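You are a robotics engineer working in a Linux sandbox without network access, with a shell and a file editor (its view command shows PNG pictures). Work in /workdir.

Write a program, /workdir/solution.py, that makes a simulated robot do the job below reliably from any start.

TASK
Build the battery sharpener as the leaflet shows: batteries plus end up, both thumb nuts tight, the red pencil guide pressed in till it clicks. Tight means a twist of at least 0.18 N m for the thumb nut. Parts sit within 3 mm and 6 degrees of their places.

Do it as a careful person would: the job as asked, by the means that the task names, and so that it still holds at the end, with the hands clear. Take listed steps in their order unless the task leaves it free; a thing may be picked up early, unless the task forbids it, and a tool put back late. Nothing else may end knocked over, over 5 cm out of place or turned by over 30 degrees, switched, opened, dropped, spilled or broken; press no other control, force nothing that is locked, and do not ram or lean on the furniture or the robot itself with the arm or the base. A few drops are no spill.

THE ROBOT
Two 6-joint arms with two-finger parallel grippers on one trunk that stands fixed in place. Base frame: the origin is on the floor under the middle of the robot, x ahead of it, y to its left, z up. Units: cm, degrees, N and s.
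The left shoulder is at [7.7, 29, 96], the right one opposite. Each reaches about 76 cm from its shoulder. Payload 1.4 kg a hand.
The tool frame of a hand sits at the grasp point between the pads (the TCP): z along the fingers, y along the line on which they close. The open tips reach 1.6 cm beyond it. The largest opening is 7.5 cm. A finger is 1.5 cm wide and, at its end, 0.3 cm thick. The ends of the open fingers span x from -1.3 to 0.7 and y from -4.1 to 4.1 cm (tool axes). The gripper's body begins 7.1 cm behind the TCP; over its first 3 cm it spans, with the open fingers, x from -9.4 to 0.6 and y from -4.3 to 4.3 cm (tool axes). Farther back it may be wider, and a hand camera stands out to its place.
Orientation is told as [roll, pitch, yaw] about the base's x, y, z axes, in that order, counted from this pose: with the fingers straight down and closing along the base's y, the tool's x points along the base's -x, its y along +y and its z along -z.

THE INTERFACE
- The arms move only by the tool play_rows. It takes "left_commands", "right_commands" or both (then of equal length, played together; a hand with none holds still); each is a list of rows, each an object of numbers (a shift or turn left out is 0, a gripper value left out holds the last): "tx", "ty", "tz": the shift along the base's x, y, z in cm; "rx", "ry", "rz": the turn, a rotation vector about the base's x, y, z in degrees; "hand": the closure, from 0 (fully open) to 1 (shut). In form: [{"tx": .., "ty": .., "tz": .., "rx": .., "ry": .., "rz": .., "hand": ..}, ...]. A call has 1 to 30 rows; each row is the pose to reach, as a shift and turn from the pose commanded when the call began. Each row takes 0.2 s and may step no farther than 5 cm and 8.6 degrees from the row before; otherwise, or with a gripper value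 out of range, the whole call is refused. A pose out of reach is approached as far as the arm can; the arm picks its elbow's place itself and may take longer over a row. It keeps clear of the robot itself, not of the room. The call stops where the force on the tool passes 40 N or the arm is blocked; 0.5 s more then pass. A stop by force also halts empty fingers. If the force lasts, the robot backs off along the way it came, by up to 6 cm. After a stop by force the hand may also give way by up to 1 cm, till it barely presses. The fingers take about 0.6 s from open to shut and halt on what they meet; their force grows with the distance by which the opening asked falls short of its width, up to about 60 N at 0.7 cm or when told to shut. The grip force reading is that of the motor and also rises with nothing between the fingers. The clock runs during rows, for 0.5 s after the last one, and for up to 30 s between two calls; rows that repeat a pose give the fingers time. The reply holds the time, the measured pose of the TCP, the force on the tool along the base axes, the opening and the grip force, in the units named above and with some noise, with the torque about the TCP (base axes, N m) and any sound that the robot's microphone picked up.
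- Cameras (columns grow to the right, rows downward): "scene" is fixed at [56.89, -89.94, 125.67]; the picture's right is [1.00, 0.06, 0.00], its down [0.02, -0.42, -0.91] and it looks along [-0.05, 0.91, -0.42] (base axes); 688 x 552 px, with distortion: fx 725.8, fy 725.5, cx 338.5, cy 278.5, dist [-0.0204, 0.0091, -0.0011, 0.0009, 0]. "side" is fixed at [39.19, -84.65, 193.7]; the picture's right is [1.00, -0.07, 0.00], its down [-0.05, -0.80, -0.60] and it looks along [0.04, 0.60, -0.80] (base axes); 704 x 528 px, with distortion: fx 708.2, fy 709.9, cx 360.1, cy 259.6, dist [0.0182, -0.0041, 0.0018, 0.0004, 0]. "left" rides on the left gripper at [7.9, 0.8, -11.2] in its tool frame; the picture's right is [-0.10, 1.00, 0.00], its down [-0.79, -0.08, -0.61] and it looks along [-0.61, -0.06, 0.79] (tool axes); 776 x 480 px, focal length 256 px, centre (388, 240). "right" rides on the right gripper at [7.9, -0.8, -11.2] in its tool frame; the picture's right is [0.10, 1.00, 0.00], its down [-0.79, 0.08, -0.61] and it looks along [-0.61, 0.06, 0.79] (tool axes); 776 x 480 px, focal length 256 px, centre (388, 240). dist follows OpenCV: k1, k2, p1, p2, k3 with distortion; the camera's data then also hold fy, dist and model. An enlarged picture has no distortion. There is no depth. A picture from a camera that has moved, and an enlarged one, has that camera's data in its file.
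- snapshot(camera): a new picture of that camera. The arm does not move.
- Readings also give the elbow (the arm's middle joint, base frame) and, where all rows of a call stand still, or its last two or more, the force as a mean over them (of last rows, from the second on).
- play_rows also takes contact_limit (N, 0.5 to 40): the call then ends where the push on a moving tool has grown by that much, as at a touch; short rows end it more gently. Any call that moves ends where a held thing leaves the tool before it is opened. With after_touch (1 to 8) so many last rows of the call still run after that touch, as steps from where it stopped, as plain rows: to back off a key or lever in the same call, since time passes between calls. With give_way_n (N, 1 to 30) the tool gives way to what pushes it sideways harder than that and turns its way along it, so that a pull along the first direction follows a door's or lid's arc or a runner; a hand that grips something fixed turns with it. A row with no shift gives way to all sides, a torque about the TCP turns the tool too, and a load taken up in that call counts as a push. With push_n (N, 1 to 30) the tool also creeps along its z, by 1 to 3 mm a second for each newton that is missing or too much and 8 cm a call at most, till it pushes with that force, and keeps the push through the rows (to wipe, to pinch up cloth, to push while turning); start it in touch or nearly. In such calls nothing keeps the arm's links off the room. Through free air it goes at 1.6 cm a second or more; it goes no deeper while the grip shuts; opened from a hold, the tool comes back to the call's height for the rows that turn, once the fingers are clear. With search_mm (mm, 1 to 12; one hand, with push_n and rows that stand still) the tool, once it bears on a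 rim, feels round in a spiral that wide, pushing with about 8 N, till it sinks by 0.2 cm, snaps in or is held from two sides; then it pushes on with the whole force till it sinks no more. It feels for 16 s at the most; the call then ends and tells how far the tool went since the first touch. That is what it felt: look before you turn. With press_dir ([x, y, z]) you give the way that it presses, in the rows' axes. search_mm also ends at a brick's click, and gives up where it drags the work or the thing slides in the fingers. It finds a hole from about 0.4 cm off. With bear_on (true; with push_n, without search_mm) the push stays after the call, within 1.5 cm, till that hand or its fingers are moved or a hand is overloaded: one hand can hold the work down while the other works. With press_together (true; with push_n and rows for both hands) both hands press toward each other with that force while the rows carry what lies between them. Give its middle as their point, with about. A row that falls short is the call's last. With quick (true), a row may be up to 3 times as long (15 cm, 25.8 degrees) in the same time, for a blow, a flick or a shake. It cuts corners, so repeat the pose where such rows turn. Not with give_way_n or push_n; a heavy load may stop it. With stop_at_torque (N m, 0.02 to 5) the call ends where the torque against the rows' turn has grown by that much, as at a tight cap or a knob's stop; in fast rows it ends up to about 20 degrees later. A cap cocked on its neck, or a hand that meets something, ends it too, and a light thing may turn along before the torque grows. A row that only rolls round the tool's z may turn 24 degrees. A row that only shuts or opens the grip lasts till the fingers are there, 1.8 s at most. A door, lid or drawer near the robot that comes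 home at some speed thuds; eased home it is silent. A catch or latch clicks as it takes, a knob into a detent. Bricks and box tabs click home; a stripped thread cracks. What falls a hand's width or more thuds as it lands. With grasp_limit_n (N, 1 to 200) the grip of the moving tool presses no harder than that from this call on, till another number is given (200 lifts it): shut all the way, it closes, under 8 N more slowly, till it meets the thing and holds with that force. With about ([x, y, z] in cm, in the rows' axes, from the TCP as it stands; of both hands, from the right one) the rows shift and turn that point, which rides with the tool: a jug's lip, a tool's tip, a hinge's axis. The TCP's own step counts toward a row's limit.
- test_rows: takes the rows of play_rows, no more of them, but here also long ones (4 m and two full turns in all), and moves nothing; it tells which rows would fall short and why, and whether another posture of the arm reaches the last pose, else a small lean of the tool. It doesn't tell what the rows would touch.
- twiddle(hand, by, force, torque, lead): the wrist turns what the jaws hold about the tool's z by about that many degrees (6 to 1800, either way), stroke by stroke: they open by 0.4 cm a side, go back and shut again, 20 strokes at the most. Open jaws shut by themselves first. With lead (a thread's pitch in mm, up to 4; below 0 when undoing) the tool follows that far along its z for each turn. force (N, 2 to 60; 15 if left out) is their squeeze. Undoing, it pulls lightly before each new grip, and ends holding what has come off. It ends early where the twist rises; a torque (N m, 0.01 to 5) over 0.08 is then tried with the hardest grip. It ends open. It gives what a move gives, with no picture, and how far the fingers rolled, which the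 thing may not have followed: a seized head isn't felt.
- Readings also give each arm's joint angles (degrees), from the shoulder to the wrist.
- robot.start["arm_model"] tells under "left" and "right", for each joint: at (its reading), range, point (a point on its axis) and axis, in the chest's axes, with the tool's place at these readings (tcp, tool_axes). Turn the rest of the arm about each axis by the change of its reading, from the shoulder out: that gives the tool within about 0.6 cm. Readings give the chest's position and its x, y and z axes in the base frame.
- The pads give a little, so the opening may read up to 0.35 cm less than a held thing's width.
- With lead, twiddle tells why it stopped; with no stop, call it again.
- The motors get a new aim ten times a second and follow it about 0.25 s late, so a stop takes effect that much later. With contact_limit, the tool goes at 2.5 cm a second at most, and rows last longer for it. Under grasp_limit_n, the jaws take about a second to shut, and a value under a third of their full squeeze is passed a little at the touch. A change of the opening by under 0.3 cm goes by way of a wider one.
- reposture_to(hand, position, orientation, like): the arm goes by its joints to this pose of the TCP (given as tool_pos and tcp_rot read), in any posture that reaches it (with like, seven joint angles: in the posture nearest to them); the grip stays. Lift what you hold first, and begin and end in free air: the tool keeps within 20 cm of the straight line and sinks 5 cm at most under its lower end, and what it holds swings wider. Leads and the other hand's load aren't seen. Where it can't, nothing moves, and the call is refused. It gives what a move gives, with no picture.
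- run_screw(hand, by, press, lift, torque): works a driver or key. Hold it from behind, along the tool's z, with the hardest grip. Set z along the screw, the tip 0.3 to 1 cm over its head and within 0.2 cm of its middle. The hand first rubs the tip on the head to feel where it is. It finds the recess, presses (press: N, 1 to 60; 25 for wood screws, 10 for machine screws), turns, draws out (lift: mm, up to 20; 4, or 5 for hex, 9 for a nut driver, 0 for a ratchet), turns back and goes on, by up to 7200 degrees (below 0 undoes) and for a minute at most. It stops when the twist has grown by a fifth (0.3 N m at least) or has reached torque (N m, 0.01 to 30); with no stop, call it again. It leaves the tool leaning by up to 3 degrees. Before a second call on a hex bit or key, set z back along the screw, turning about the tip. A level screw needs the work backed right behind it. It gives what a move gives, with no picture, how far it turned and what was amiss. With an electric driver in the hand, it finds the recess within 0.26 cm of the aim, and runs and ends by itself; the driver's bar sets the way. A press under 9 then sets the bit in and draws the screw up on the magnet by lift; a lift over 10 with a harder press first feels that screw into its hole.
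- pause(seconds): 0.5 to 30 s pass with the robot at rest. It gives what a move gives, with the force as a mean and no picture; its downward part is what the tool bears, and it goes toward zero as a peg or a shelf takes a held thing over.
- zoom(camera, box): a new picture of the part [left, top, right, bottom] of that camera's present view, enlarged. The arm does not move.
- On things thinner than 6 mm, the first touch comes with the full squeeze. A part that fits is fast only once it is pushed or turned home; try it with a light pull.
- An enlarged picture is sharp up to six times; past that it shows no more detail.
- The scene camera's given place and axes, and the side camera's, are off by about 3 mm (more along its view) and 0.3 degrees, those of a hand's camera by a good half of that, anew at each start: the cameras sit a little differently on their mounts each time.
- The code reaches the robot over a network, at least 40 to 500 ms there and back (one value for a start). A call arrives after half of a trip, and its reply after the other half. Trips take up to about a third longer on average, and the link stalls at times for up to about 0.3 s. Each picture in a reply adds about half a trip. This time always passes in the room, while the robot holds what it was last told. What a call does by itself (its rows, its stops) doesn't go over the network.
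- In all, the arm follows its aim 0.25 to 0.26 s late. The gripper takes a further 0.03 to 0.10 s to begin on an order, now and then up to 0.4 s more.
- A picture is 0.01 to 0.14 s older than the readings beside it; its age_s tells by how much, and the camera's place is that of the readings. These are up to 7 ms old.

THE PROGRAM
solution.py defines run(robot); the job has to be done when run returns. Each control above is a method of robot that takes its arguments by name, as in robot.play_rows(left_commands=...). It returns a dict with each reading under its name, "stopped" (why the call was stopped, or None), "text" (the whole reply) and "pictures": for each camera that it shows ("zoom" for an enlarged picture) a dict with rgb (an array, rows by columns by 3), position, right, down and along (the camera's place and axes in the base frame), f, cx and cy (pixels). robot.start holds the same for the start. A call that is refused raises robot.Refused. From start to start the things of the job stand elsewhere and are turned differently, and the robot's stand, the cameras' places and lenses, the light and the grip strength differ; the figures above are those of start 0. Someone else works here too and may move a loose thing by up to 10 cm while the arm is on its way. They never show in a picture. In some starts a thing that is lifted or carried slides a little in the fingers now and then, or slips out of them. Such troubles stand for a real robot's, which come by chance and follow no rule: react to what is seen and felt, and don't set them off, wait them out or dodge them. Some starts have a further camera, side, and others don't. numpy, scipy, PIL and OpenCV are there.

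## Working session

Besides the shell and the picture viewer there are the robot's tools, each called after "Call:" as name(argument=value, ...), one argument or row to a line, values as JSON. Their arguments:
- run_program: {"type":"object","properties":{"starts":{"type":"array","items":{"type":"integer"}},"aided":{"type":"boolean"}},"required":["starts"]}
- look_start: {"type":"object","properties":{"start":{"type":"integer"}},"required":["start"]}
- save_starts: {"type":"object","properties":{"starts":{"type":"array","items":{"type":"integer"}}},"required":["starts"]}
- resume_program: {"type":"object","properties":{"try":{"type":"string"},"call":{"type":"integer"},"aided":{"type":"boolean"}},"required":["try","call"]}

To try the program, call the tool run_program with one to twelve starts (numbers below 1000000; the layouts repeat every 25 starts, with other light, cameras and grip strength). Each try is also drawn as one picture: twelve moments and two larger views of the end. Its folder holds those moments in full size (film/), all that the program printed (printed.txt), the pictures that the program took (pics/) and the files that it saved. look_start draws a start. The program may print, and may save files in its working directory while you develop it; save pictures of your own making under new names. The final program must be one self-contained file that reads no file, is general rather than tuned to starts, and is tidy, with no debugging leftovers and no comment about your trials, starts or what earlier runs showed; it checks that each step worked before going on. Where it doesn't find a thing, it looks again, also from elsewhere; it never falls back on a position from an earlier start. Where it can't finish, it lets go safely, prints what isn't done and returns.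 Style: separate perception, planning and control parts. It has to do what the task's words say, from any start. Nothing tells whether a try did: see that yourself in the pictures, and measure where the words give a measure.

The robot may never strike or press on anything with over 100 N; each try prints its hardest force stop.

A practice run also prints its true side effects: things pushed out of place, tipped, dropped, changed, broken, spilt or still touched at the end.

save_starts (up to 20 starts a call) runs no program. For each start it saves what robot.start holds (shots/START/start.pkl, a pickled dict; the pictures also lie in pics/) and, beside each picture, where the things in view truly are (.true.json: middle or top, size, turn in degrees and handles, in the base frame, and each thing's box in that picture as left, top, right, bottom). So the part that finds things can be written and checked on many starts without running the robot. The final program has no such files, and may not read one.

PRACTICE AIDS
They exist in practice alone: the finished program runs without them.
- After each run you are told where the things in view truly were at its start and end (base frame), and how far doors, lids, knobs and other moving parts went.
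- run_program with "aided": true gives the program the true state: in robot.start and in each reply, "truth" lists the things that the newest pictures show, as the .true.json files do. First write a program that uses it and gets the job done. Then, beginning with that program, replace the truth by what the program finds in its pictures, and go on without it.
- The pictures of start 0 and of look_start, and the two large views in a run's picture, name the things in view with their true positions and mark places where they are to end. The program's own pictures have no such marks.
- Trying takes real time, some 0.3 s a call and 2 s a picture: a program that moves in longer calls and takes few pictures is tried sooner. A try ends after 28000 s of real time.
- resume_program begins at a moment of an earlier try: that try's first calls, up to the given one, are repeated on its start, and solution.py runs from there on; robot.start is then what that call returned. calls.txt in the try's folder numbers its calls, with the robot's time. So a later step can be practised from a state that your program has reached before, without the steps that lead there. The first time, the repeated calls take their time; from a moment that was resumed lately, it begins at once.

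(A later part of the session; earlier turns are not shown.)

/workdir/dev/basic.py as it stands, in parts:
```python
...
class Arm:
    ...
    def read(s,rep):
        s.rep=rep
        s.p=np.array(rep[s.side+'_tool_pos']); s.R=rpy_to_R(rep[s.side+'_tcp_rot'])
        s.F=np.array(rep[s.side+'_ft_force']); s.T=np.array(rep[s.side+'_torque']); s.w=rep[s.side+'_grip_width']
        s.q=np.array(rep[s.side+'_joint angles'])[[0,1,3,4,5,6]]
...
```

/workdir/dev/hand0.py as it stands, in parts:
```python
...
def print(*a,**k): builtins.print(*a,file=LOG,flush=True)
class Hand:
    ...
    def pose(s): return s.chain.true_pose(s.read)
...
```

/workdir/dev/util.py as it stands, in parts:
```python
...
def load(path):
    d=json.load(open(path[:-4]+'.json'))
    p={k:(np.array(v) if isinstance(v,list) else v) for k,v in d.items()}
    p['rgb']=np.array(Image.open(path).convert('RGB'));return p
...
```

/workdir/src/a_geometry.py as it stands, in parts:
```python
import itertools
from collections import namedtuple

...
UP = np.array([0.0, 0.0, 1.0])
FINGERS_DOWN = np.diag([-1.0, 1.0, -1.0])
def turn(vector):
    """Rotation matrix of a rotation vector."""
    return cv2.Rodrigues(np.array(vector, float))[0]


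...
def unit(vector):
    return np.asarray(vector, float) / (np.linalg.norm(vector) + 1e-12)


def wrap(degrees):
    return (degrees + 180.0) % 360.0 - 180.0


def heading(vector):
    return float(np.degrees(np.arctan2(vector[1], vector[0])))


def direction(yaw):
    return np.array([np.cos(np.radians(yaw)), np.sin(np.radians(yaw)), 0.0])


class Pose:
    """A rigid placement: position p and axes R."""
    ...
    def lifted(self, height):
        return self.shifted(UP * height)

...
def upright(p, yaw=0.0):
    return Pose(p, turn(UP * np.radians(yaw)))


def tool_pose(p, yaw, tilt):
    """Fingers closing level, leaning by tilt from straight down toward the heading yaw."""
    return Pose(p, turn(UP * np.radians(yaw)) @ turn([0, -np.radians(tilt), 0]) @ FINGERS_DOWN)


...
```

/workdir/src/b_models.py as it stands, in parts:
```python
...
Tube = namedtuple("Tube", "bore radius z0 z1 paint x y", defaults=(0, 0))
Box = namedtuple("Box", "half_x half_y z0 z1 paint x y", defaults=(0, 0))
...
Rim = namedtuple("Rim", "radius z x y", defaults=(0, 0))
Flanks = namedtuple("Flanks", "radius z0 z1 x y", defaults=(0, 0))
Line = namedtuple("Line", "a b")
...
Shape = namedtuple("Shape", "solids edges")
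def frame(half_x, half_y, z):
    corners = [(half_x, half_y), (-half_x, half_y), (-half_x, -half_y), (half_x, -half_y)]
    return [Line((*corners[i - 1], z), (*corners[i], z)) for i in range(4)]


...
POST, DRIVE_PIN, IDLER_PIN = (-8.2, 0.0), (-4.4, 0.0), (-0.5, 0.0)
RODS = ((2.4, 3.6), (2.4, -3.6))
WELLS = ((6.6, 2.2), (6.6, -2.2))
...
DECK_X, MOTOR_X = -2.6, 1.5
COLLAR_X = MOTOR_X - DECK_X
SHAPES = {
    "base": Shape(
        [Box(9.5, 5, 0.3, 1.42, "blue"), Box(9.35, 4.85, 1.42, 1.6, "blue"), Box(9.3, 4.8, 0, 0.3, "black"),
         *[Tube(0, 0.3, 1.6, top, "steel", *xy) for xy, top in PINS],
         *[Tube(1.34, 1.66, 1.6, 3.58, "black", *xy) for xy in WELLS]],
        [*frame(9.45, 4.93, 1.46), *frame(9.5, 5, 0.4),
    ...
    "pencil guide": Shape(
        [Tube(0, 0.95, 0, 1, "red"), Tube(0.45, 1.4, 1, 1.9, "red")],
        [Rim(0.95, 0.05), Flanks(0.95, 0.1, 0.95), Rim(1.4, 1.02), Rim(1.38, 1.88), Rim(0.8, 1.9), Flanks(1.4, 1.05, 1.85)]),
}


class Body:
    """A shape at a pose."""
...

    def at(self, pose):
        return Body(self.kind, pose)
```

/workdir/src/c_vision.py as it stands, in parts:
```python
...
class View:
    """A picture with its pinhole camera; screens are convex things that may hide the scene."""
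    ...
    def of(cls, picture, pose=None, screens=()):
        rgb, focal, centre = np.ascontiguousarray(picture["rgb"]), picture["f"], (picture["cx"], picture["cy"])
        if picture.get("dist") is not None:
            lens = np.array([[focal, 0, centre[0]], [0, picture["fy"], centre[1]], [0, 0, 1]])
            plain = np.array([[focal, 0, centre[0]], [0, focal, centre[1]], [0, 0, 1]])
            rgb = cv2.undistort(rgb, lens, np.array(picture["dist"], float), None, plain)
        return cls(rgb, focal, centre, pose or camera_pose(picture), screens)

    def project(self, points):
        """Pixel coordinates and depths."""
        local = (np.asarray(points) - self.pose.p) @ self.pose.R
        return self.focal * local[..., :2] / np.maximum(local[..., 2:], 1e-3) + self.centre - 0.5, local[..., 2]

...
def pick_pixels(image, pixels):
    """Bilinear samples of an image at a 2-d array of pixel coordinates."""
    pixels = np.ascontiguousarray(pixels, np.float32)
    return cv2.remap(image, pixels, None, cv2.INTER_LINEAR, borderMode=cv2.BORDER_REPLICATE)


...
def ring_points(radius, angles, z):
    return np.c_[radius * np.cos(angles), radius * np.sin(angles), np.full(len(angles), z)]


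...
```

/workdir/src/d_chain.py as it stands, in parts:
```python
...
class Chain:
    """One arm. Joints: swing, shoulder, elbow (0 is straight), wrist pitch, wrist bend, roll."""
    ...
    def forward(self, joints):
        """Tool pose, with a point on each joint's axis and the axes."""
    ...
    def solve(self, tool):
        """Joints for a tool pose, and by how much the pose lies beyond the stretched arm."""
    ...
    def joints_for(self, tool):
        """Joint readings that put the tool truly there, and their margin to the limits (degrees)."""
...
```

```bash
cd /workdir; cat > dev/layouts.py <<'EOF'
import sys;sys.path[:0]=['/workdir/src','/workdir/dev']
from d_chain import *
import json,glob,pickle
from PIL import Image,ImageDraw
S=4;ims=[]
for st in range(13):
    T={}
    for f in glob.glob('shots/%d/pics/*.true.json'%st):
        for t in json.load(open(f))['things']: T[t['name'],tuple(t['centre'])]=t
    im=Image.new('RGB',(130*S//1-120,90*S),'white');d=ImageDraw.Draw(im)
    X=lambda p:((50-p[1])*S*1.0,(90-p[0])*S)
    s=pickle.load(open('shots/%d/start.pkl'%st,'rb'))
    for side in('left','right'):
        f=Chain(s,side).foot
        for r in(1,46,55,61): d.ellipse([*X(f[:2]+r),*X(f[:2]-r)],outline='lightgrey')
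    for t in T.values():
        P=upright(t['centre'],t['yaw']);a,b=np.array(t['size'][:2])/2
        if a>5: d.polygon([X(P([i*a,j*b,0])) for i,j in((1,1),(1,-1),(-1,-1),(-1,1))],outline='blue')
        else: d.ellipse([*X(P.p[:2]+a),*X(P.p[:2]-a)],outline='red')
        d.text(X(P.p),t['name'].split()[-1 if 'sharp' in t['name'] else 0][:3],fill='black')
    d.text((2,2),str(st)+' '+str(f.round(1)),fill='black');d.rectangle([0,0,im.width-1,im.height-1],outline='black');ims.append(im)
W=Image.new('RGB',(ims[0].width*4,ims[0].height*4),'white')
for i,im in enumerate(ims): W.paste(im,(i%4*im.width,i//4*im.height))
W.save('/tmp/a.png')
EOF
python3 dev/layouts.py
```

```text
(no output)
```

View /tmp/a.png

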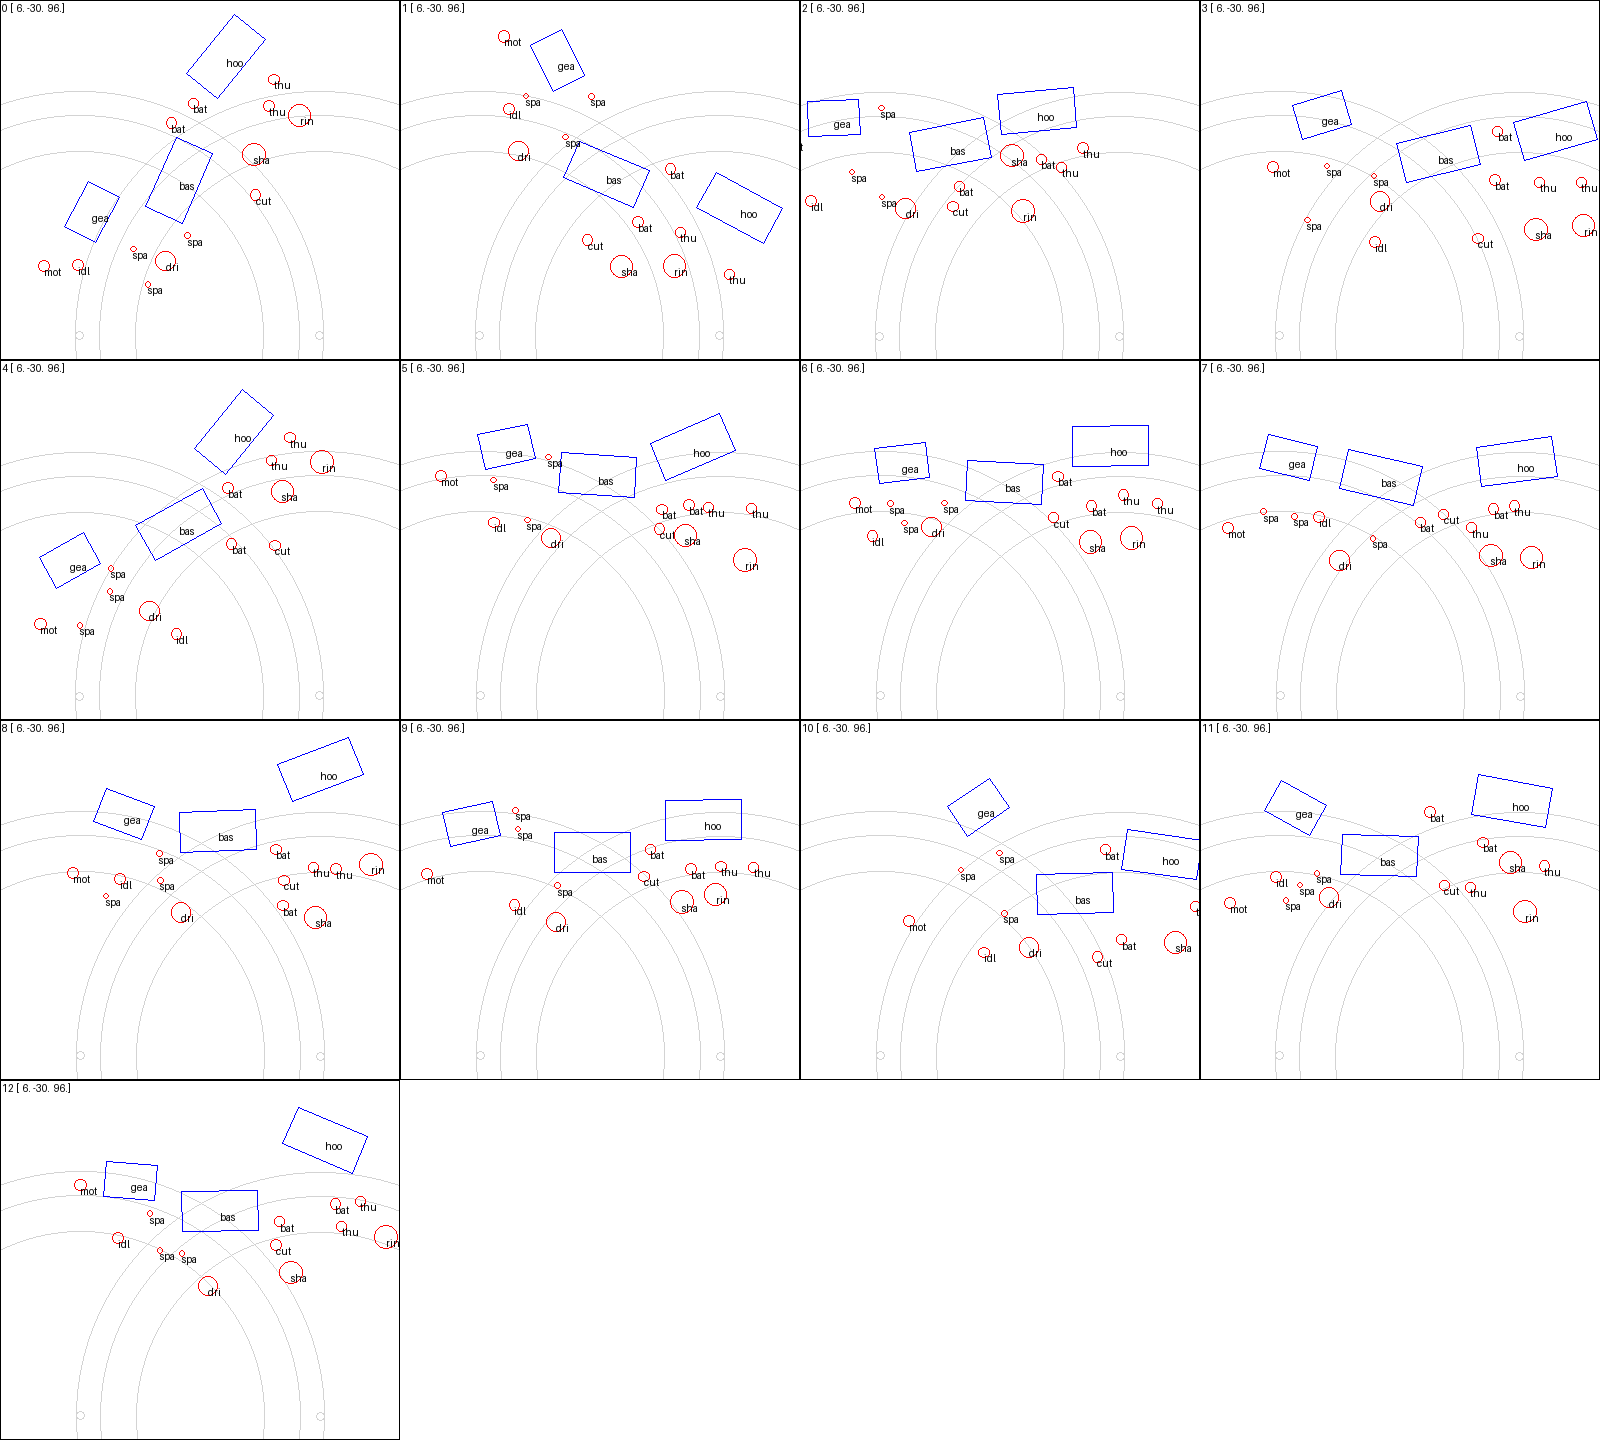

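```bash
cd /workdir; cat >> src/b_models.py <<'EOF'


class Convex:
    """A convex piece: its corners, and its faces as rows (normal, offset), positive outside."""

    def __init__(self, corners, faces=None):
        self.corners = np.array(corners, float)
        self.faces = np.unique(ConvexHull(self.corners).equations.round(5), axis=0) if faces is None else faces

    def at(self, pose, grown=0.0):
        normals = self.faces[:, :3] @ pose.R.T
        return Convex(pose(self.corners), np.c_[normals, self.faces[:, 3] - normals @ pose.p - grown])


def block(xs, ys, zs):
    return Convex(list(itertools.product(xs, ys, zs)))


def prism(radius, zs, x=0.0, y=0.0):
    return Convex([1.04 * radius * direction(a) + (x, y, z) for a in range(15, 360, 30) for z in zs])


def finger(sign, sections):
    """A piece of a finger of the shut gripper, from its sections (z, least x, greatest x, thickness)."""
    return Convex([(x, sign * y, z) for z, back, front, thick in sections for x in (back, front) for y in (0, thick)])


FINGER_SECTIONS = ((1.65, -0.7, 0.5, 0.3), (0.3, -1.9, 0.6, 0.45), (-1.8, -4.0, 0.6, 0.9), (-3.2, -6.4, 0.6, 1.4),
                   (-4.4, -10.0, 0.7, 2.0), (-5.7, -10.0, 0.7, 2.0))
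FINGERS = [(sign, finger(sign, FINGER_SECTIONS[a:b])) for sign in (1, -1) for a, b in ((0, 3), (2, 4), (3, 6))]
PALM = [block((-9.4, 0.6), (-4.3, 4.3), (-10.1, -5.7)), prism(3.2, (-23, -10), x=-4.4),
        block((-1.5, 7.5), (-1.0, 1.0), (-14.2, -12.2)), block((6.8, 10.3), (-2.2, 2.2), (-14.2, -10.6))]
MOST_OPEN = 7.5


def finger_pieces(opening):
    return [piece.at(Pose((0, sign * opening / 2, 0))) for sign, piece in FINGERS]
EOF
cat > /tmp/g.py <<'EOF'
import sys;sys.path[:0]=['/workdir/src','/workdir/dev']
from c_vision import *
from d_chain import Chain
from hand0 import Hand
import pickle,util
from PIL import Image,ImageDraw
class R: pass
def wire(v,pieces,im,col):
    d=ImageDraw.Draw(im)
    for p in pieces:
        px,z=v.project(p.corners)
        if z.min()<1: continue
        h=cv2.convexHull(px.astype(np.float32))[:,0];d.polygon([tuple(q) for q in h],outline=col)
r=R();r.start=pickle.load(open('/workdir/shots/9/start.pkl','rb'));h=Hand(r,'left');print(h.chain.tip,h.chain.links,np.degrees(h.chain.limits))
ims=[]
p=r.start['pictures']['left'];v=View.of(p,h.mount);im=Image.fromarray((255*(v.rgb/255)**.5).astype(np.uint8));wire(v,finger_pieces(7.5),im,'yellow');ims.append(im.rotate(180))
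p=util.load('/workdir/runs/004_start9/pics/027_left.png');v=View.of(p,h.mount);im=Image.fromarray((255*(v.rgb/255)**.5).astype(np.uint8));wire(v,finger_pieces(3.3),im,'yellow');ims.append(im.rotate(180))
W=Image.new('RGB',(1552,480+552));W.paste(ims[0],(0,0));W.paste(ims[1],(776,0))
for i,st in enumerate((0,6)):
    r.start=pickle.load(open('/workdir/shots/%d/start.pkl'%st,'rb'));v=View.of(r.start['pictures']['scene']);im=Image.fromarray((255*(v.rgb/255)**.5).astype(np.uint8))
    for s in('left','right'):
        h=Hand(r,s);wire(v,[q.at(h.read) for q in finger_pieces(7.5)+PALM],im,'yellow')
    wire(v,[block((0,14),(-40,40),(85,89))],im,'cyan')
    W.paste(im,(776*i,480))
W.save('/tmp/a.png')
EOF
cd /tmp; python3 /tmp/g.py
```

```text
[ 4.4  -0.   16.62] [ 2.   26.4  25.23  7.4 ] [[-173.02  147.98]
 [ -87.99  118.01]
 [   0.    161.24]
 [ -74.25  101.75]
 [ -88.     88.  ]
 [-117.99  118.01]]
```

View /tmp/a.png

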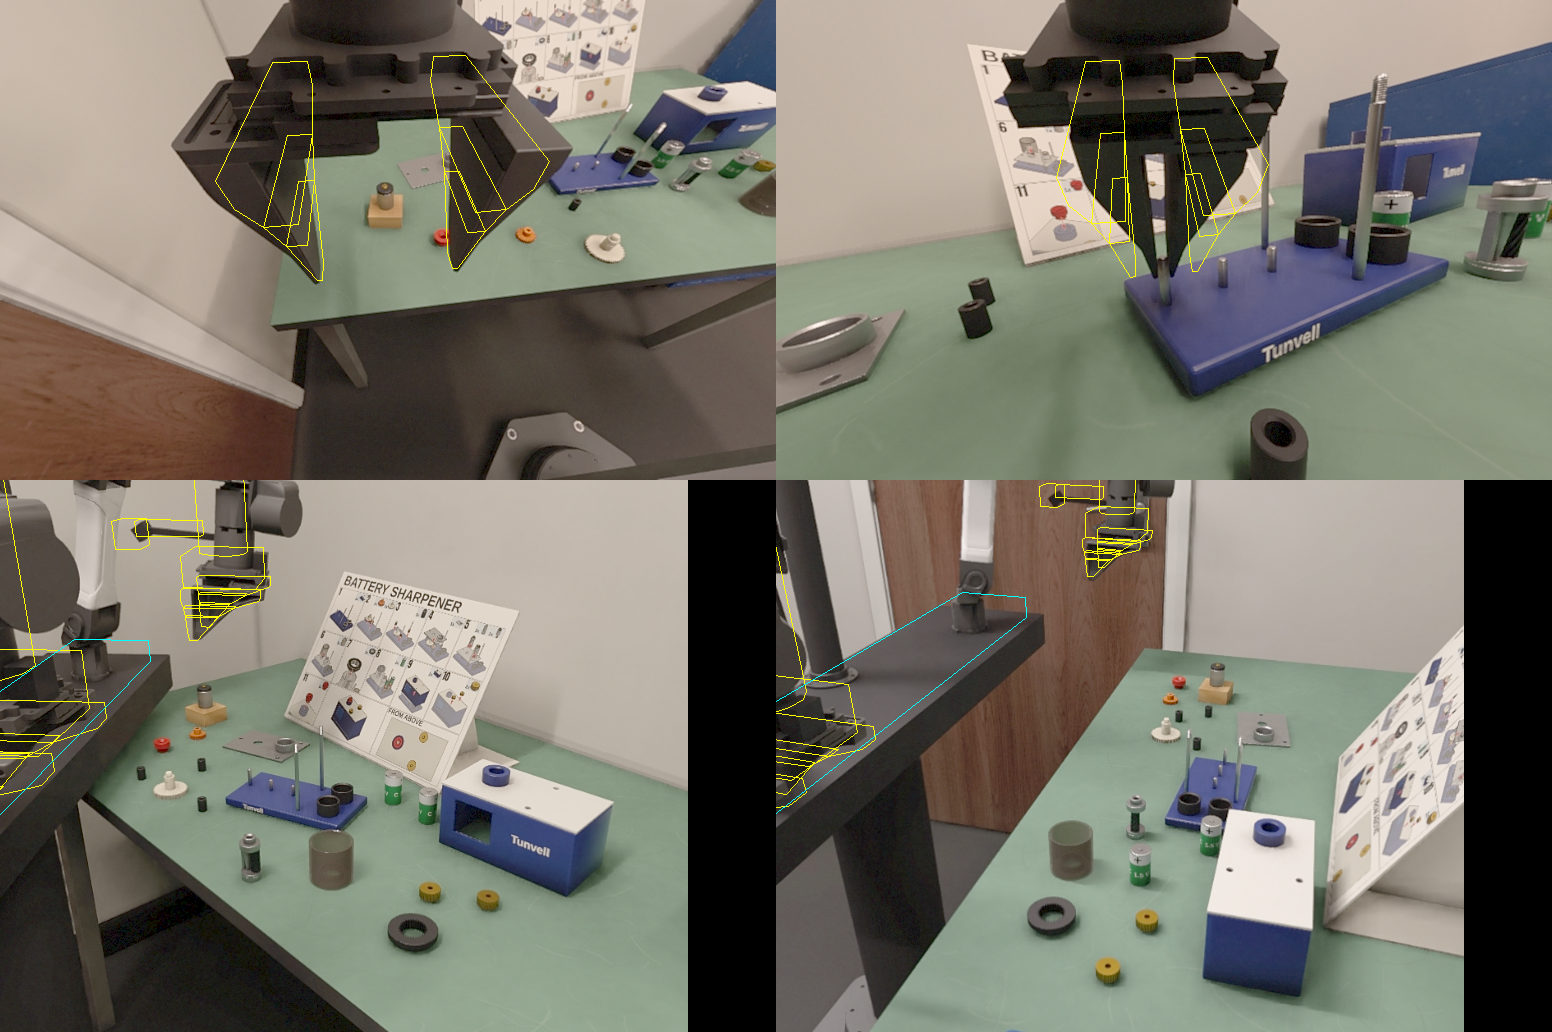

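```bash
cd /workdir; cat > /tmp/t.py <<'EOF'
import sys;sys.path[:0]=['/workdir/src','/workdir/dev']
from c_vision import *
import pickle,util
from PIL import Image,ImageDraw
np.set_printoptions(precision=2,suppress=True)
V={st:View.of(pickle.load(open('/workdir/shots/%d/start.pkl'%st,'rb'))['pictures']['scene']) for st in(0,6)}
def tri(L):
    A=0;b=0
    for v,px in L:
        d=unit(v.pose.R@np.r_[(np.array(px)+.5-v.centre)/v.focal,1]);M=np.eye(3)-np.outer(d,d);A=A+M;b=b+M@v.pose.p
    p=np.linalg.solve(A,b);return p,[v.project(p)[0]-px for v,px in L]
print(tri([(V[0],(168,176)),(V[6],(268,136))]),tri([(V[0],(171,209)),(V[6],(268,164))]))
P=pickle.load(open('/workdir/shots/0/start.pkl','rb'))['pictures'];v2=View.of(P['side'])
W=Image.new('RGB',(1400,560));W.paste(Image.fromarray(V[0].rgb),(0,0));W.paste(Image.fromarray(v2.rgb),(690,0));W.save('/tmp/a.png')
EOF
python3 /tmp/t.py
```

```text
(array([16.33, 43.85, 84.63]), [array([0.56, 1.78]), array([-0.39, -1.69])]) (array([16.6 , 42.52, 78.65]), [array([0.08, 0.32]), array([-0.05, -0.3 ])])
```

View /tmp/a.png

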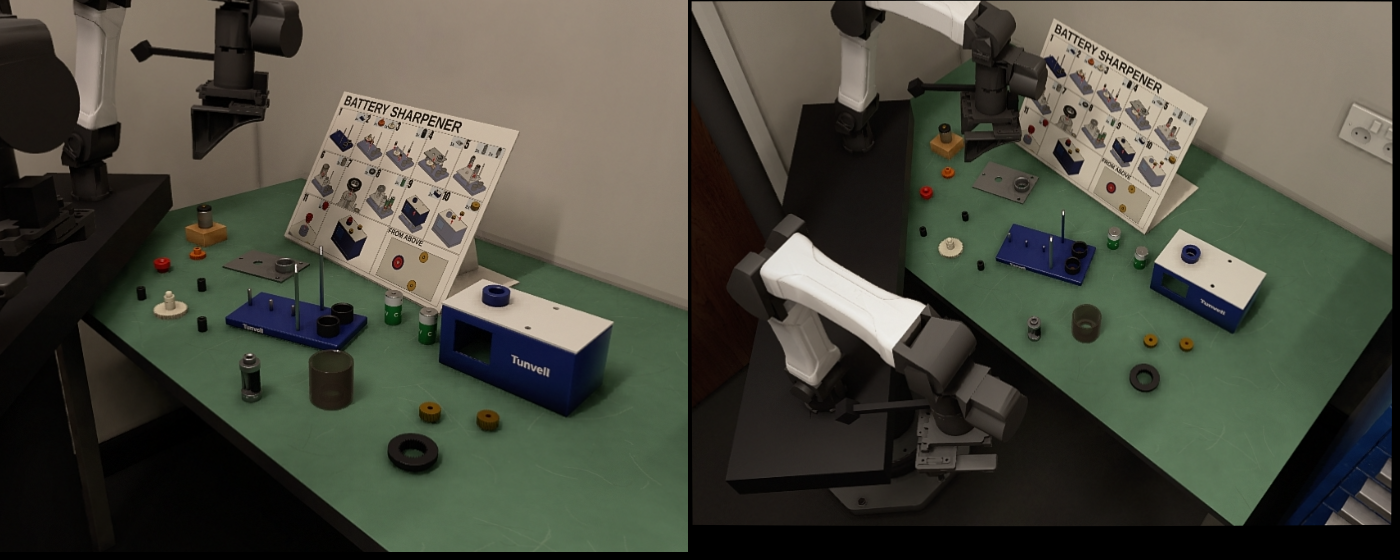

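```bash
cd /workdir; cat >> /tmp/t.py <<'EOF'
TL=tri([(V[0],(345,92)),(v2,(364,18))]);TR=tri([(V[0],(519,130)),(v2,(518,107))]);print(TL,TR)
def onz(v,px,z):
    d=v.pose.R@np.r_[(np.array(px)+.5-v.centre)/v.focal,1];return v.pose.p+d*(z-v.pose.p[2])/d[2]
BL=onz(V[0],(284,238),74.3);BR=onz(v2,(457,232),74.3);print(BL,BR,np.linalg.norm(BL-BR),np.linalg.norm(TL[0]-TR[0]),TL[0]-BL,TR[0]-BR,'foot',onz(v2,(508,188),74.1))
print('table edge',onz(V[0],(92,316),74),onz(V[0],(360,551),74),onz(v2,(553,524),74),onz(v2,(700,262),74),onz(V[0],(303,178),74))
ims=[]
for st in range(1,13):
    P=pickle.load(open('/workdir/shots/%d/start.pkl'%st,'rb'))['pictures'];ims.append(Image.fromarray(P['scene']['rgb']).resize((400,310)))
W=Image.new('RGB',(1600,930))
for i,im in enumerate(ims): W.paste(im,(i%4*400,i//4*310))
W.save('/tmp/a.png')
EOF
python3 /tmp/t.py
```

```text
(array([16.33, 43.85, 84.63]), [array([0.56, 1.78]), array([-0.39, -1.69])]) (array([16.6 , 42.52, 78.65]), [array([0.08, 0.32]), array([-0.05, -0.3 ])])
(array([49.72, 51.34, 99.88]), [array([-2.1 ,  0.52]), array([ 1.8 , -0.55])]) (array([ 77.51,  19.51, 100.38]), [array([-1.8 ,  0.37]), array([ 1.38, -0.21])])
[39.03 39.58 74.3 ] [66.66  9.82 74.3 ] 40.61837248005506 42.251440089146854 [10.69 11.75 25.58] [10.85  9.7  26.08] foot [80.2  21.93 74.1 ]
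table edge [13.63  6.31 74.  ] [ 56.02 -38.74  74.  ] [ 73.32 -52.25  74.  ] [116.44  -1.39  74.  ] [38.58 80.2  74.  ]
```

View /tmp/a.png

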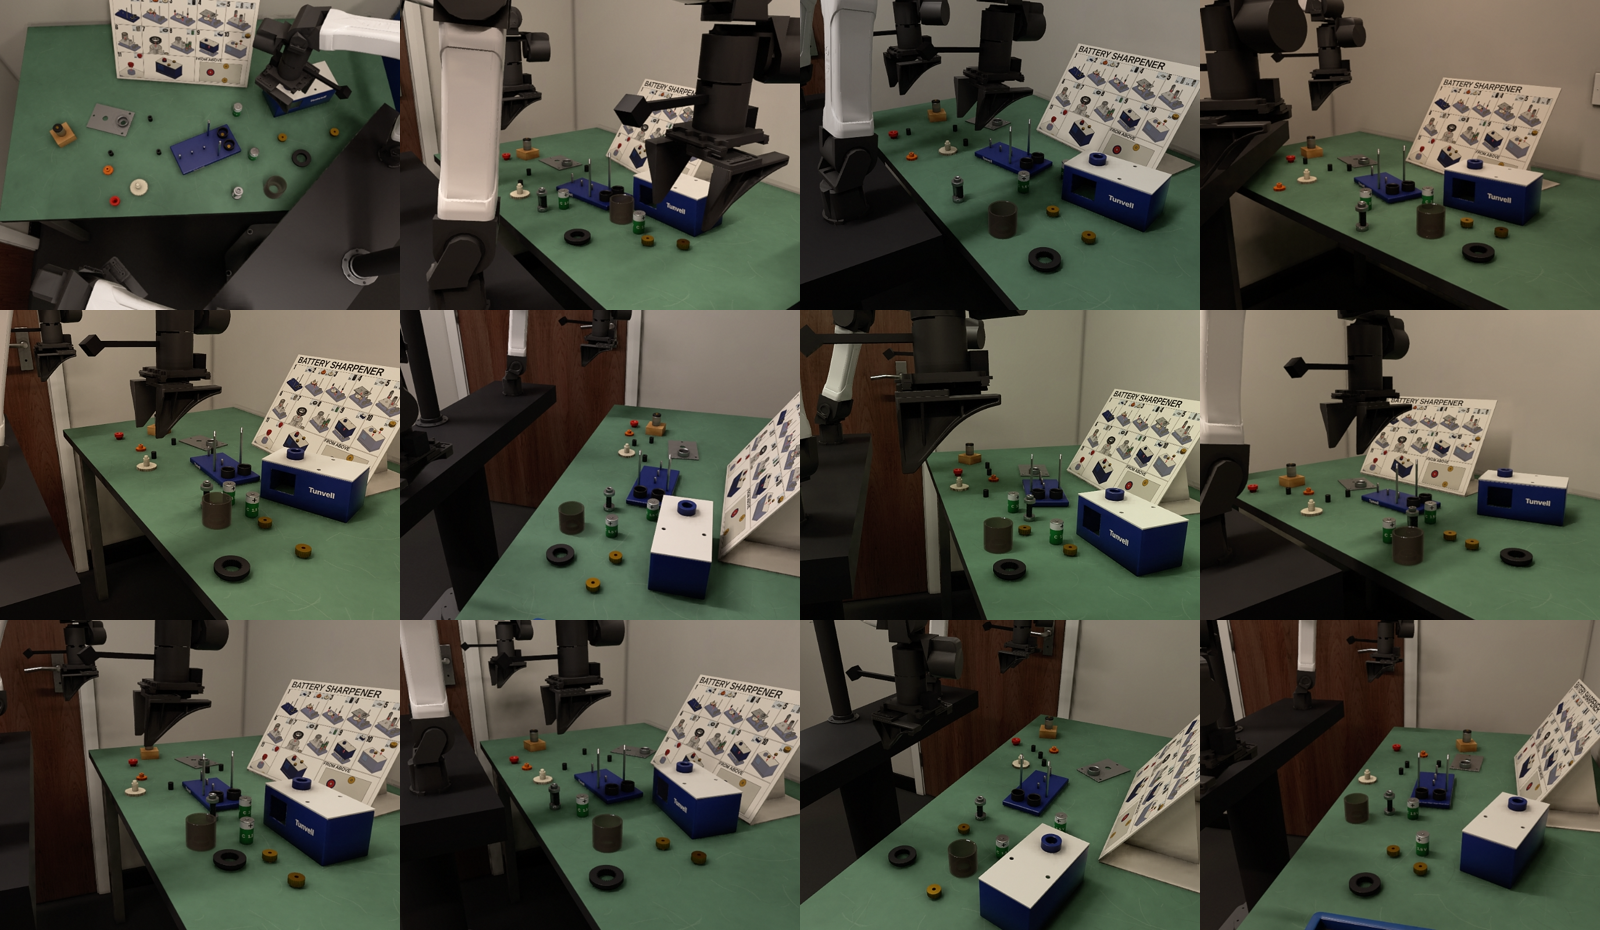

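```bash
cd /workdir; cat > /tmp/g2.py <<'EOF'
import sys;sys.path[:0]=['/workdir/src','/workdir/dev']
from c_vision import *
from hand0 import Hand
import pickle,util
from PIL import Image,ImageDraw
class R: pass
acc=[]
for st in range(13):
    r=R();r.start=pickle.load(open('/workdir/shots/%d/start.pkl'%st,'rb'));h=Hand(r,'left');v=View.of(r.start['pictures']['left'],h.mount)
    S=45;out=[]
    a,z=np.meshgrid(np.arange(-11*S,3*S)/S,np.arange(-9*S,3*S)/S)
    out.append(pick_pixels(v.rgb,v.project(np.dstack([a,a*0-3.75,z]))[0]))
    a,z=np.meshgrid(np.arange(-8*S,8*S)/S,np.arange(-9*S,3*S)/S)
    out.append(pick_pixels(v.rgb,v.project(np.dstack([a*0+.55,a,z]))[0]))
    acc.append(np.hstack(out))
im=Image.fromarray((255*(np.median(acc,0)/255)**.5).astype(np.uint8));d=ImageDraw.Draw(im)
for i in range(30):
    for j in range(12): d.ellipse([i*S-1,j*S-1,i*S+1,j*S+1],fill='red' if i in(11,22) or j==9 else 'yellow')
im.save('/tmp/a.png')
EOF
cd /tmp; python3 /tmp/g2.py
```

```text
(no output)
```

View /tmp/a.png

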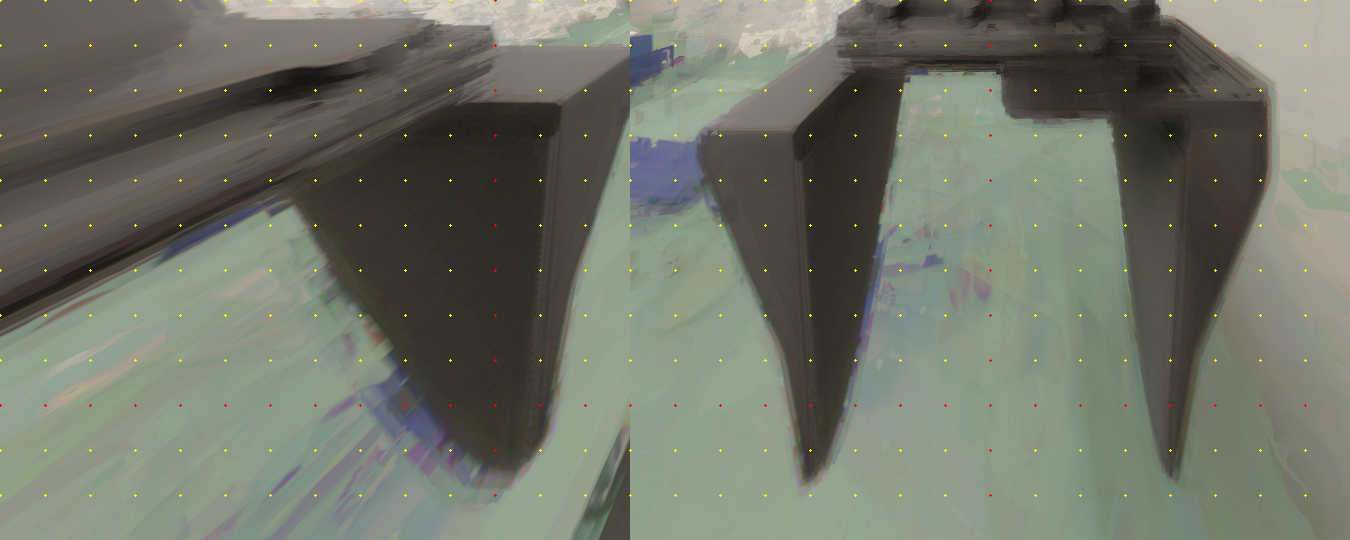

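```bash
cd /workdir; git init -q 2>/dev/null; python3 - <<'EOF'
s=open('src/b_models.py').read()
a=s.index('FINGER_SECTIONS = ');b=s.index('MOST_OPEN')
s=s[:a]+'''FINGER_SECTIONS = ((1.65, -0.7, 0.55, 0.3), (0.3, -1.9, 0.75, 0.55), (-1.2, -3.4, 0.85, 0.9), (-3.2, -6.0, 1.0, 1.8),
                   (-4.8, -10.0, 1.1, 2.6), (-7.1, -10.0, 1.2, 2.6))
FINGERS = [(sign, finger(sign, FINGER_SECTIONS[a:b])) for sign in (1, -1) for a, b in ((0, 3), (2, 4), (3, 6))]
PALM = [block((-9.4, 0.8), (-4.3, 4.3), (-10.1, -6.4)), prism(3.2, (-23, -10), x=-4.4),
        block((-1.5, 7.5), (-1.0, 1.0), (-14.2, -12.2)), block((7.0, 10.3), (-2.2, 2.2), (-14.2, -10.8))]
PINCH = np.array([-0.1, 0.0, 1.0])  # the place between the fingertips that is set on a part's axis
'''+s[b:]
s=s.replace('''        [Rim(0.95, 0.05), Flanks(0.95, 0.1, 0.95), Rim(1.4, 1.02), Rim(1.38, 1.88), Rim(0.8, 1.9), Flanks(1.4, 1.05, 1.85)]),
}
''','''        [Rim(0.95, 0.05), Flanks(0.95, 0.1, 0.9), Rim(1.4, 0.96), Rim(1.38, 1.88), Rim(0.8, 1.9), Flanks(1.4, 1.0, 1.85)]),
    "leaflet": Shape([Box(21, 14.85, -0.4, 0, "paper", 0, 14.85)], [Line((-21, 0, 0), (21, 0, 0)), Line((21, 0, 0), (21, 29.7, 0)),
                                                                   Line((21, 29.7, 0), (-21, 29.7, 0)), Line((-21, 29.7, 0), (-21, 0, 0))]),
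    "robot's beam": Shape([Box(13.5, 44, 78.5, 85.2, "black", 3.3)], []),
}
LEAFLET_SLANT = Pose(UP * 0.3, turn([np.radians(60), 0, 0]))

# Where a part is gripped: radius, lowest height of the fingertips, squeeze (N), axes to choose from.
Grip = namedtuple("Grip", "radius floor force axes", defaults=(((0, 0),),))
GRIPS = {
    "base": Grip(1.66, 1.95, 60, WELLS),
    "idler gear": Grip(0.65, 0.85, 30),
    "drive gear": Grip(0.8, 1.0, 30),
    "spacer": Grip(0.7, 0.55, 30),
    "gear deck": Grip(1.74, 0.6, 60, ((COLLAR_X, 0),)),
    "cutter head": Grip(1.3, 3.7, 30),
    "motor": Grip(1.4, 4.3, 30),
    "shavings cup": Grip(2.8, 3.4, 25),
    "ring gear": Grip(2.8, 0.6, 30),
    "battery": Grip(1.31, 2.8, 30),
    "hood": Grip(1.78, 9.55, 60, ((DRIVE_PIN[0], 0),)),
    "thumb nut": Grip(1.3, 0.5, 30),
    "pencil guide": Grip(1.4, 1.1, 40),
}
TURNED_PARTS = {"base", "gear deck", "hood", "motor block", "leaflet"}  # the others are round

# The leaflet's steps. A seat is the part's foot on the base; gates are the heights above it at
# which the part meets a pin or a bore on its way down; the mate is the part that leads it there.
Step = namedtuple("Step", "kind seat gates mate")
STEPS = [
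    Step("idler gear", (*IDLER_PIN, 1.6), (1.6,), "base"),
    Step("drive gear", (*DRIVE_PIN, 1.6), (1.7,), "base"),
    Step("spacer", (*POST, 1.6), (2.8,), "base"),
    *[Step("spacer", (*rod, 1.6), (10.5,), "base") for rod in RODS],
    Step("gear deck", (DECK_X, 0, 3.6), (8.5, 1.5), "base"),
    Step("cutter head", (*DRIVE_PIN, 4.35), (0.75,), "drive gear"),
    Step("motor", (MOTOR_X, 0, 1.7), (3.7, 1.5), "gear deck"),
    Step("shavings cup", (*DRIVE_PIN, 3.95), (6.4, 1.5), "cutter head"),
    Step("ring gear", (*DRIVE_PIN, 8.68), (1.7, 0.9), "shavings cup"),
    *[Step("battery", (*well, 1.6), (2.0,), "base") for well in WELLS],
    Step("hood", (0, 0, 1.6), (10.5, 6.0, 2.4, 1.5), "base"),
    *[Step("thumb nut", (*rod, 10.9), (1.2,), "base") for rod in RODS],
    Step("pencil guide", (*DRIVE_PIN, 11.56), (0.94,), "hood"),
]
''')
s=s.replace('''        [Tube(0, 0.95, 0, 1, "red"), Tube(0.45, 1.4, 1, 1.9, "red")],''','''        [Tube(0, 0.95, 0, 0.94, "red"), Tube(0.45, 1.4, 0.94, 1.9, "red")],''')
s=s.replace('''    def at(self, pose):
        return Body(self.kind, pose)
''','''    def at(self, pose):
        return Body(self.kind, pose)

    @property
    def corners(self):
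        """Corners of the boxes round its solids."""
        return self.pose(np.vstack([bounds(solid) for solid in self.shape.solids]))

    @property
    def height(self):
        return max(solid.z1 for solid in self.shape.solids)


def half_sizes(solid):
    return solid[:2] if isinstance(solid, Box) else (solid.radius, solid.radius)


def bounds(solid):
    a, b = half_sizes(solid)
    return np.array(list(itertools.product((solid.x - a, solid.x + a), (solid.y - b, solid.y + b), (solid.z0, solid.z1))))
''')
s+='''

def hull_of(solid):
    return Convex(bounds(solid)) if isinstance(solid, Box) else prism(solid.radius, (solid.z0, solid.z1), solid.x, solid.y)
'''
open('src/b_models.py','w').write(s)
s=open('src/a_geometry.py').read()
s=s.replace("import itertools\n","import functools\nimport itertools\n")
open('src/a_geometry.py','w').write(s)
EOF
git mv -k src/d_chain.py src/e_chain.py 2>/dev/null; [ -f src/d_chain.py ] && mv src/d_chain.py src/e_chain.py; sed -i 's/d_chain/e_chain/' dev/*.py
sed -i '1s/.*/from c_vision import */' src/e_chain.py
cat > src/f_plan.py <<'EOF'
from e_chain import *
# ======================================================================================
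# Planning: clearances, routes, grasps and free spots
# ======================================================================================


@functools.lru_cache(None)
def skin(kind):
    """Points on the edges of a shape's boxes and on the walls of its tubes."""
    points = []
    for solid in SHAPES[kind].solids:
        if isinstance(solid, Box):
            for a, b in itertools.combinations(bounds(solid), 2):
                if np.count_nonzero(a != b) == 1:
                    points.append(np.linspace(a, b, 2 + int(np.linalg.norm(a - b) / 0.5)))
        else:
            angles = np.linspace(0, 2 * np.pi, max(6, int(solid.radius * 14)), endpoint=False)
            for z in np.linspace(solid.z0, solid.z1, 2 + int((solid.z1 - solid.z0) / 0.7)):
                points.append(ring_points(solid.radius, angles, z) + (solid.x, solid.y, 0))
    return np.vstack(points)


class Load:
    """Convex pieces that move with the tool."""

    def __init__(self, pieces):
        self.pieces = [(piece.faces, piece.corners.min(0), piece.corners.max(0)) for piece in pieces]
        self.corners = np.vstack([piece.corners for piece in pieces])
        self.low, self.high = self.corners.min(0), self.corners.max(0)

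    @classmethod
    def of(cls, opening, held=None):
        """The gripper, with a body given in the tool's frame."""
        carried = [hull_of(solid).at(held.pose) for solid in held.shape.solids] if held else []
        return cls(finger_pieces(opening) + PALM + carried)


class Room:
    """Things to keep clear of, on a table of the given height."""

    FAR = 3.0

    def __init__(self, bodies, table=-np.inf):
        self.table = table
        self.points = np.vstack([body.pose(skin(body.kind)) for body in bodies])
        solids = [(body.pose, solid) for body in bodies for solid in body.shape.solids]
        self.axes = np.array([pose.R for pose, _ in solids])
        self.middles = np.array([pose((s.x, s.y, (s.z0 + s.z1) / 2)) for pose, s in solids])
        self.halves = np.array([(*half_sizes(s), (s.z1 - s.z0) / 2) for _, s in solids])
        self.round = np.array([isinstance(s, Tube) for _, s in solids])
        self.spans = np.linalg.norm(self.halves, axis=1)

    def distances(self, points, within=FAR):
        """From each point to the nearest solid."""
        low, high = points.min(0), points.max(0)
        near = np.linalg.norm(self.middles - np.clip(self.middles, low, high), axis=1) < self.spans + within
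        if not near.any():
            return np.full(len(points), within)
        local = np.abs((points - self.middles[near, None]) @ self.axes[near])
        tubes = self.round[near]
        local[tubes, :, 0], local[tubes, :, 1] = np.hypot(local[tubes, :, 0], local[tubes, :, 1]), 0
        out = local - self.halves[near, None]
        gaps = np.linalg.norm(np.maximum(out, 0), axis=2) + np.minimum(out.max(2), 0)
        return np.minimum(gaps.min(0), within)

    def clearance(self, tool, load):
        corners = tool(load.corners)
        least = min(corners[:, 2].min() - self.table, self.distances(corners).min())
        points = (self.points - tool.p) @ tool.R
        points = points[((points > load.low - least) & (points < load.high + least)).all(1)]
        for faces, low, high in load.pieces:
            near = points[((points > low - least) & (points < high + least)).all(1)]
            if len(near):
                least = min(least, (near @ faces[:, :3].T + faces[:, 3]).max(1).min())
        return least

    def arm_clearance(self, chain, joints):
        elbow, wrist, bend = chain.forward(joints)[1][2:5]
        centres = np.vstack([np.linspace(elbow, wrist, 5)[1:], bend])
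        return (np.minimum(self.distances(centres, 9.0), centres[:, 2] - self.table) - (4, 4, 4, 5.5, 5.5)).min()


def stance_of(chain, tool):
    """A tool pose as bearing, reach, height, yaw off the bearing, tilt and roll."""
    yaw, pitch, roll = Rotation.from_matrix(tool.R @ FINGERS_DOWN).as_euler("ZYX", degrees=True)
    out = tool.p - chain.foot
    return np.array([heading(out), np.hypot(*out[:2]), tool.p[2], wrap(yaw - heading(out)), -pitch, roll])


def pose_of(chain, stance):
    bearing, reach, height, yaw, tilt, roll = stance
    axes = Rotation.from_euler("ZYX", [bearing + yaw, -tilt, roll], degrees=True).as_matrix()
    return Pose(np.r_[(chain.foot + reach * direction(bearing))[:2], height], axes @ FINGERS_DOWN)


def stance_gap(a, b):
    """Roughly the farthest that a part of the gripper goes between two stances."""
    d = b - a
    return np.linalg.norm([np.radians(d[0]) * max(a[1], b[1]), d[1], d[2], 0.25 * (d[3] + d[0]), 0.25 * d[4]])


def plan_route(chain, room, load, start, goal):
    """Stances that lead from start to goal well clear of the room, or None."""
    a, b = stance_of(chain, start), stance_of(chain, goal)
    ends = [(s, 0.7 * room.clearance(pose, load) - 0.1, chain.joints_for(pose)[1]) for s, pose in ((a, start), (b, goal))]
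    least_margin = min(3.0, ends[0][2] - 0.5, ends[1][2] - 0.5)

    @functools.lru_cache(None)
    def free_leg(first, last):
        first, last = np.array(first), np.array(last)
        stances = np.linspace(first, last, 2 + int(stance_gap(first, last) / 1.2))
        for stance in [*stances[::-4], *stances]:
            tool = pose_of(chain, stance)
            joints, margin = chain.joints_for(tool)
            need = min(2.0, *[spare + 0.2 * stance_gap(end, stance) for end, spare, _ in ends])
            if margin < least_margin or room.clearance(tool, load) < need or room.arm_clearance(chain, joints) < min(need, 0.5):
                return False
        return True

    def above(stance, height):
        """The stance raised, and drawn in as far as the arm needs."""
        raised = np.r_[stance[:2], max(height, stance[2]), stance[3:]]
        while raised[1] > 30 and chain.joints_for(pose_of(chain, raised))[1] < least_margin + 1:
            raised[1] -= 0.5
        return raised

    def candidates():
        yield [a, b]
        lowest = max(a[2], b[2])
        for rise in range(0, 28, 3):
            yield [a, above(a, lowest + rise), above(b, lowest + rise), b]
        chance = np.random.default_rng(0)
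        for _ in range(400):
            via = a + chance.random() * (b - a) + chance.normal(size=6) * (10, 8, 0, 30, 12, 0)
            via[2] = lowest + chance.uniform(0, 20)
            first, last = (above(end, end[2] + 3 * chance.integers(6)) for end in (a, b))
            yield [a, first, via, last, b]

    for route in candidates():
        legs = [(tuple(first), tuple(last)) for first, last in zip(route, route[1:])]
        if all(free_leg(*leg) for leg in [legs[0], *legs[:0:-1]]):
            return route
    return None


def grasp_on(kind, axis, yaw, tilt):
    """The tool's pose in a part's frame."""
    axes = tool_pose((0, 0, 0), yaw, tilt).R
    droop = -((FINGERS[0][1].corners - PINCH) @ axes[2]).min()
    return Pose(np.r_[axis, GRIPS[kind].floor + droop] - axes @ PINCH, axes)


def open_width(kind, gap=0.9):
    return min(MOST_OPEN, 2 * (GRIPS[kind].radius + gap))


def approach_height(kind):
    """How far above its grasp the fingertips are clear of the gripped piece."""
    grip = GRIPS[kind]
    tops = [s.z1 for s in SHAPES[kind].solids if np.hypot(s.x - grip.axes[0][0], s.y - grip.axes[0][1]) < 1]
    return max(tops) - grip.floor + 1.5


def strain(chain, room, load, tool, heights, least=0.35):
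    """How awkward it is to move the tool through these heights above a pose; infinite where it can't."""
    joints, margin = min((chain.joints_for(tool.lifted(height)) for height in (min(heights), max(heights))), key=lambda j: j[1])
    if margin < 2.5:
        return np.inf
    gap = room.arm_clearance(chain, joints)
    for height in heights:
        gap = min(gap, room.clearance(tool.lifted(height), load))
        if gap < least:
            return np.inf
    return 2 * max(0, 1.5 - gap) ** 2 + (max(0, 14 - margin) / 6) ** 2 + (stance_of(chain, tool)[3] / 70) ** 2
EOF
```

```text
(no output)
```

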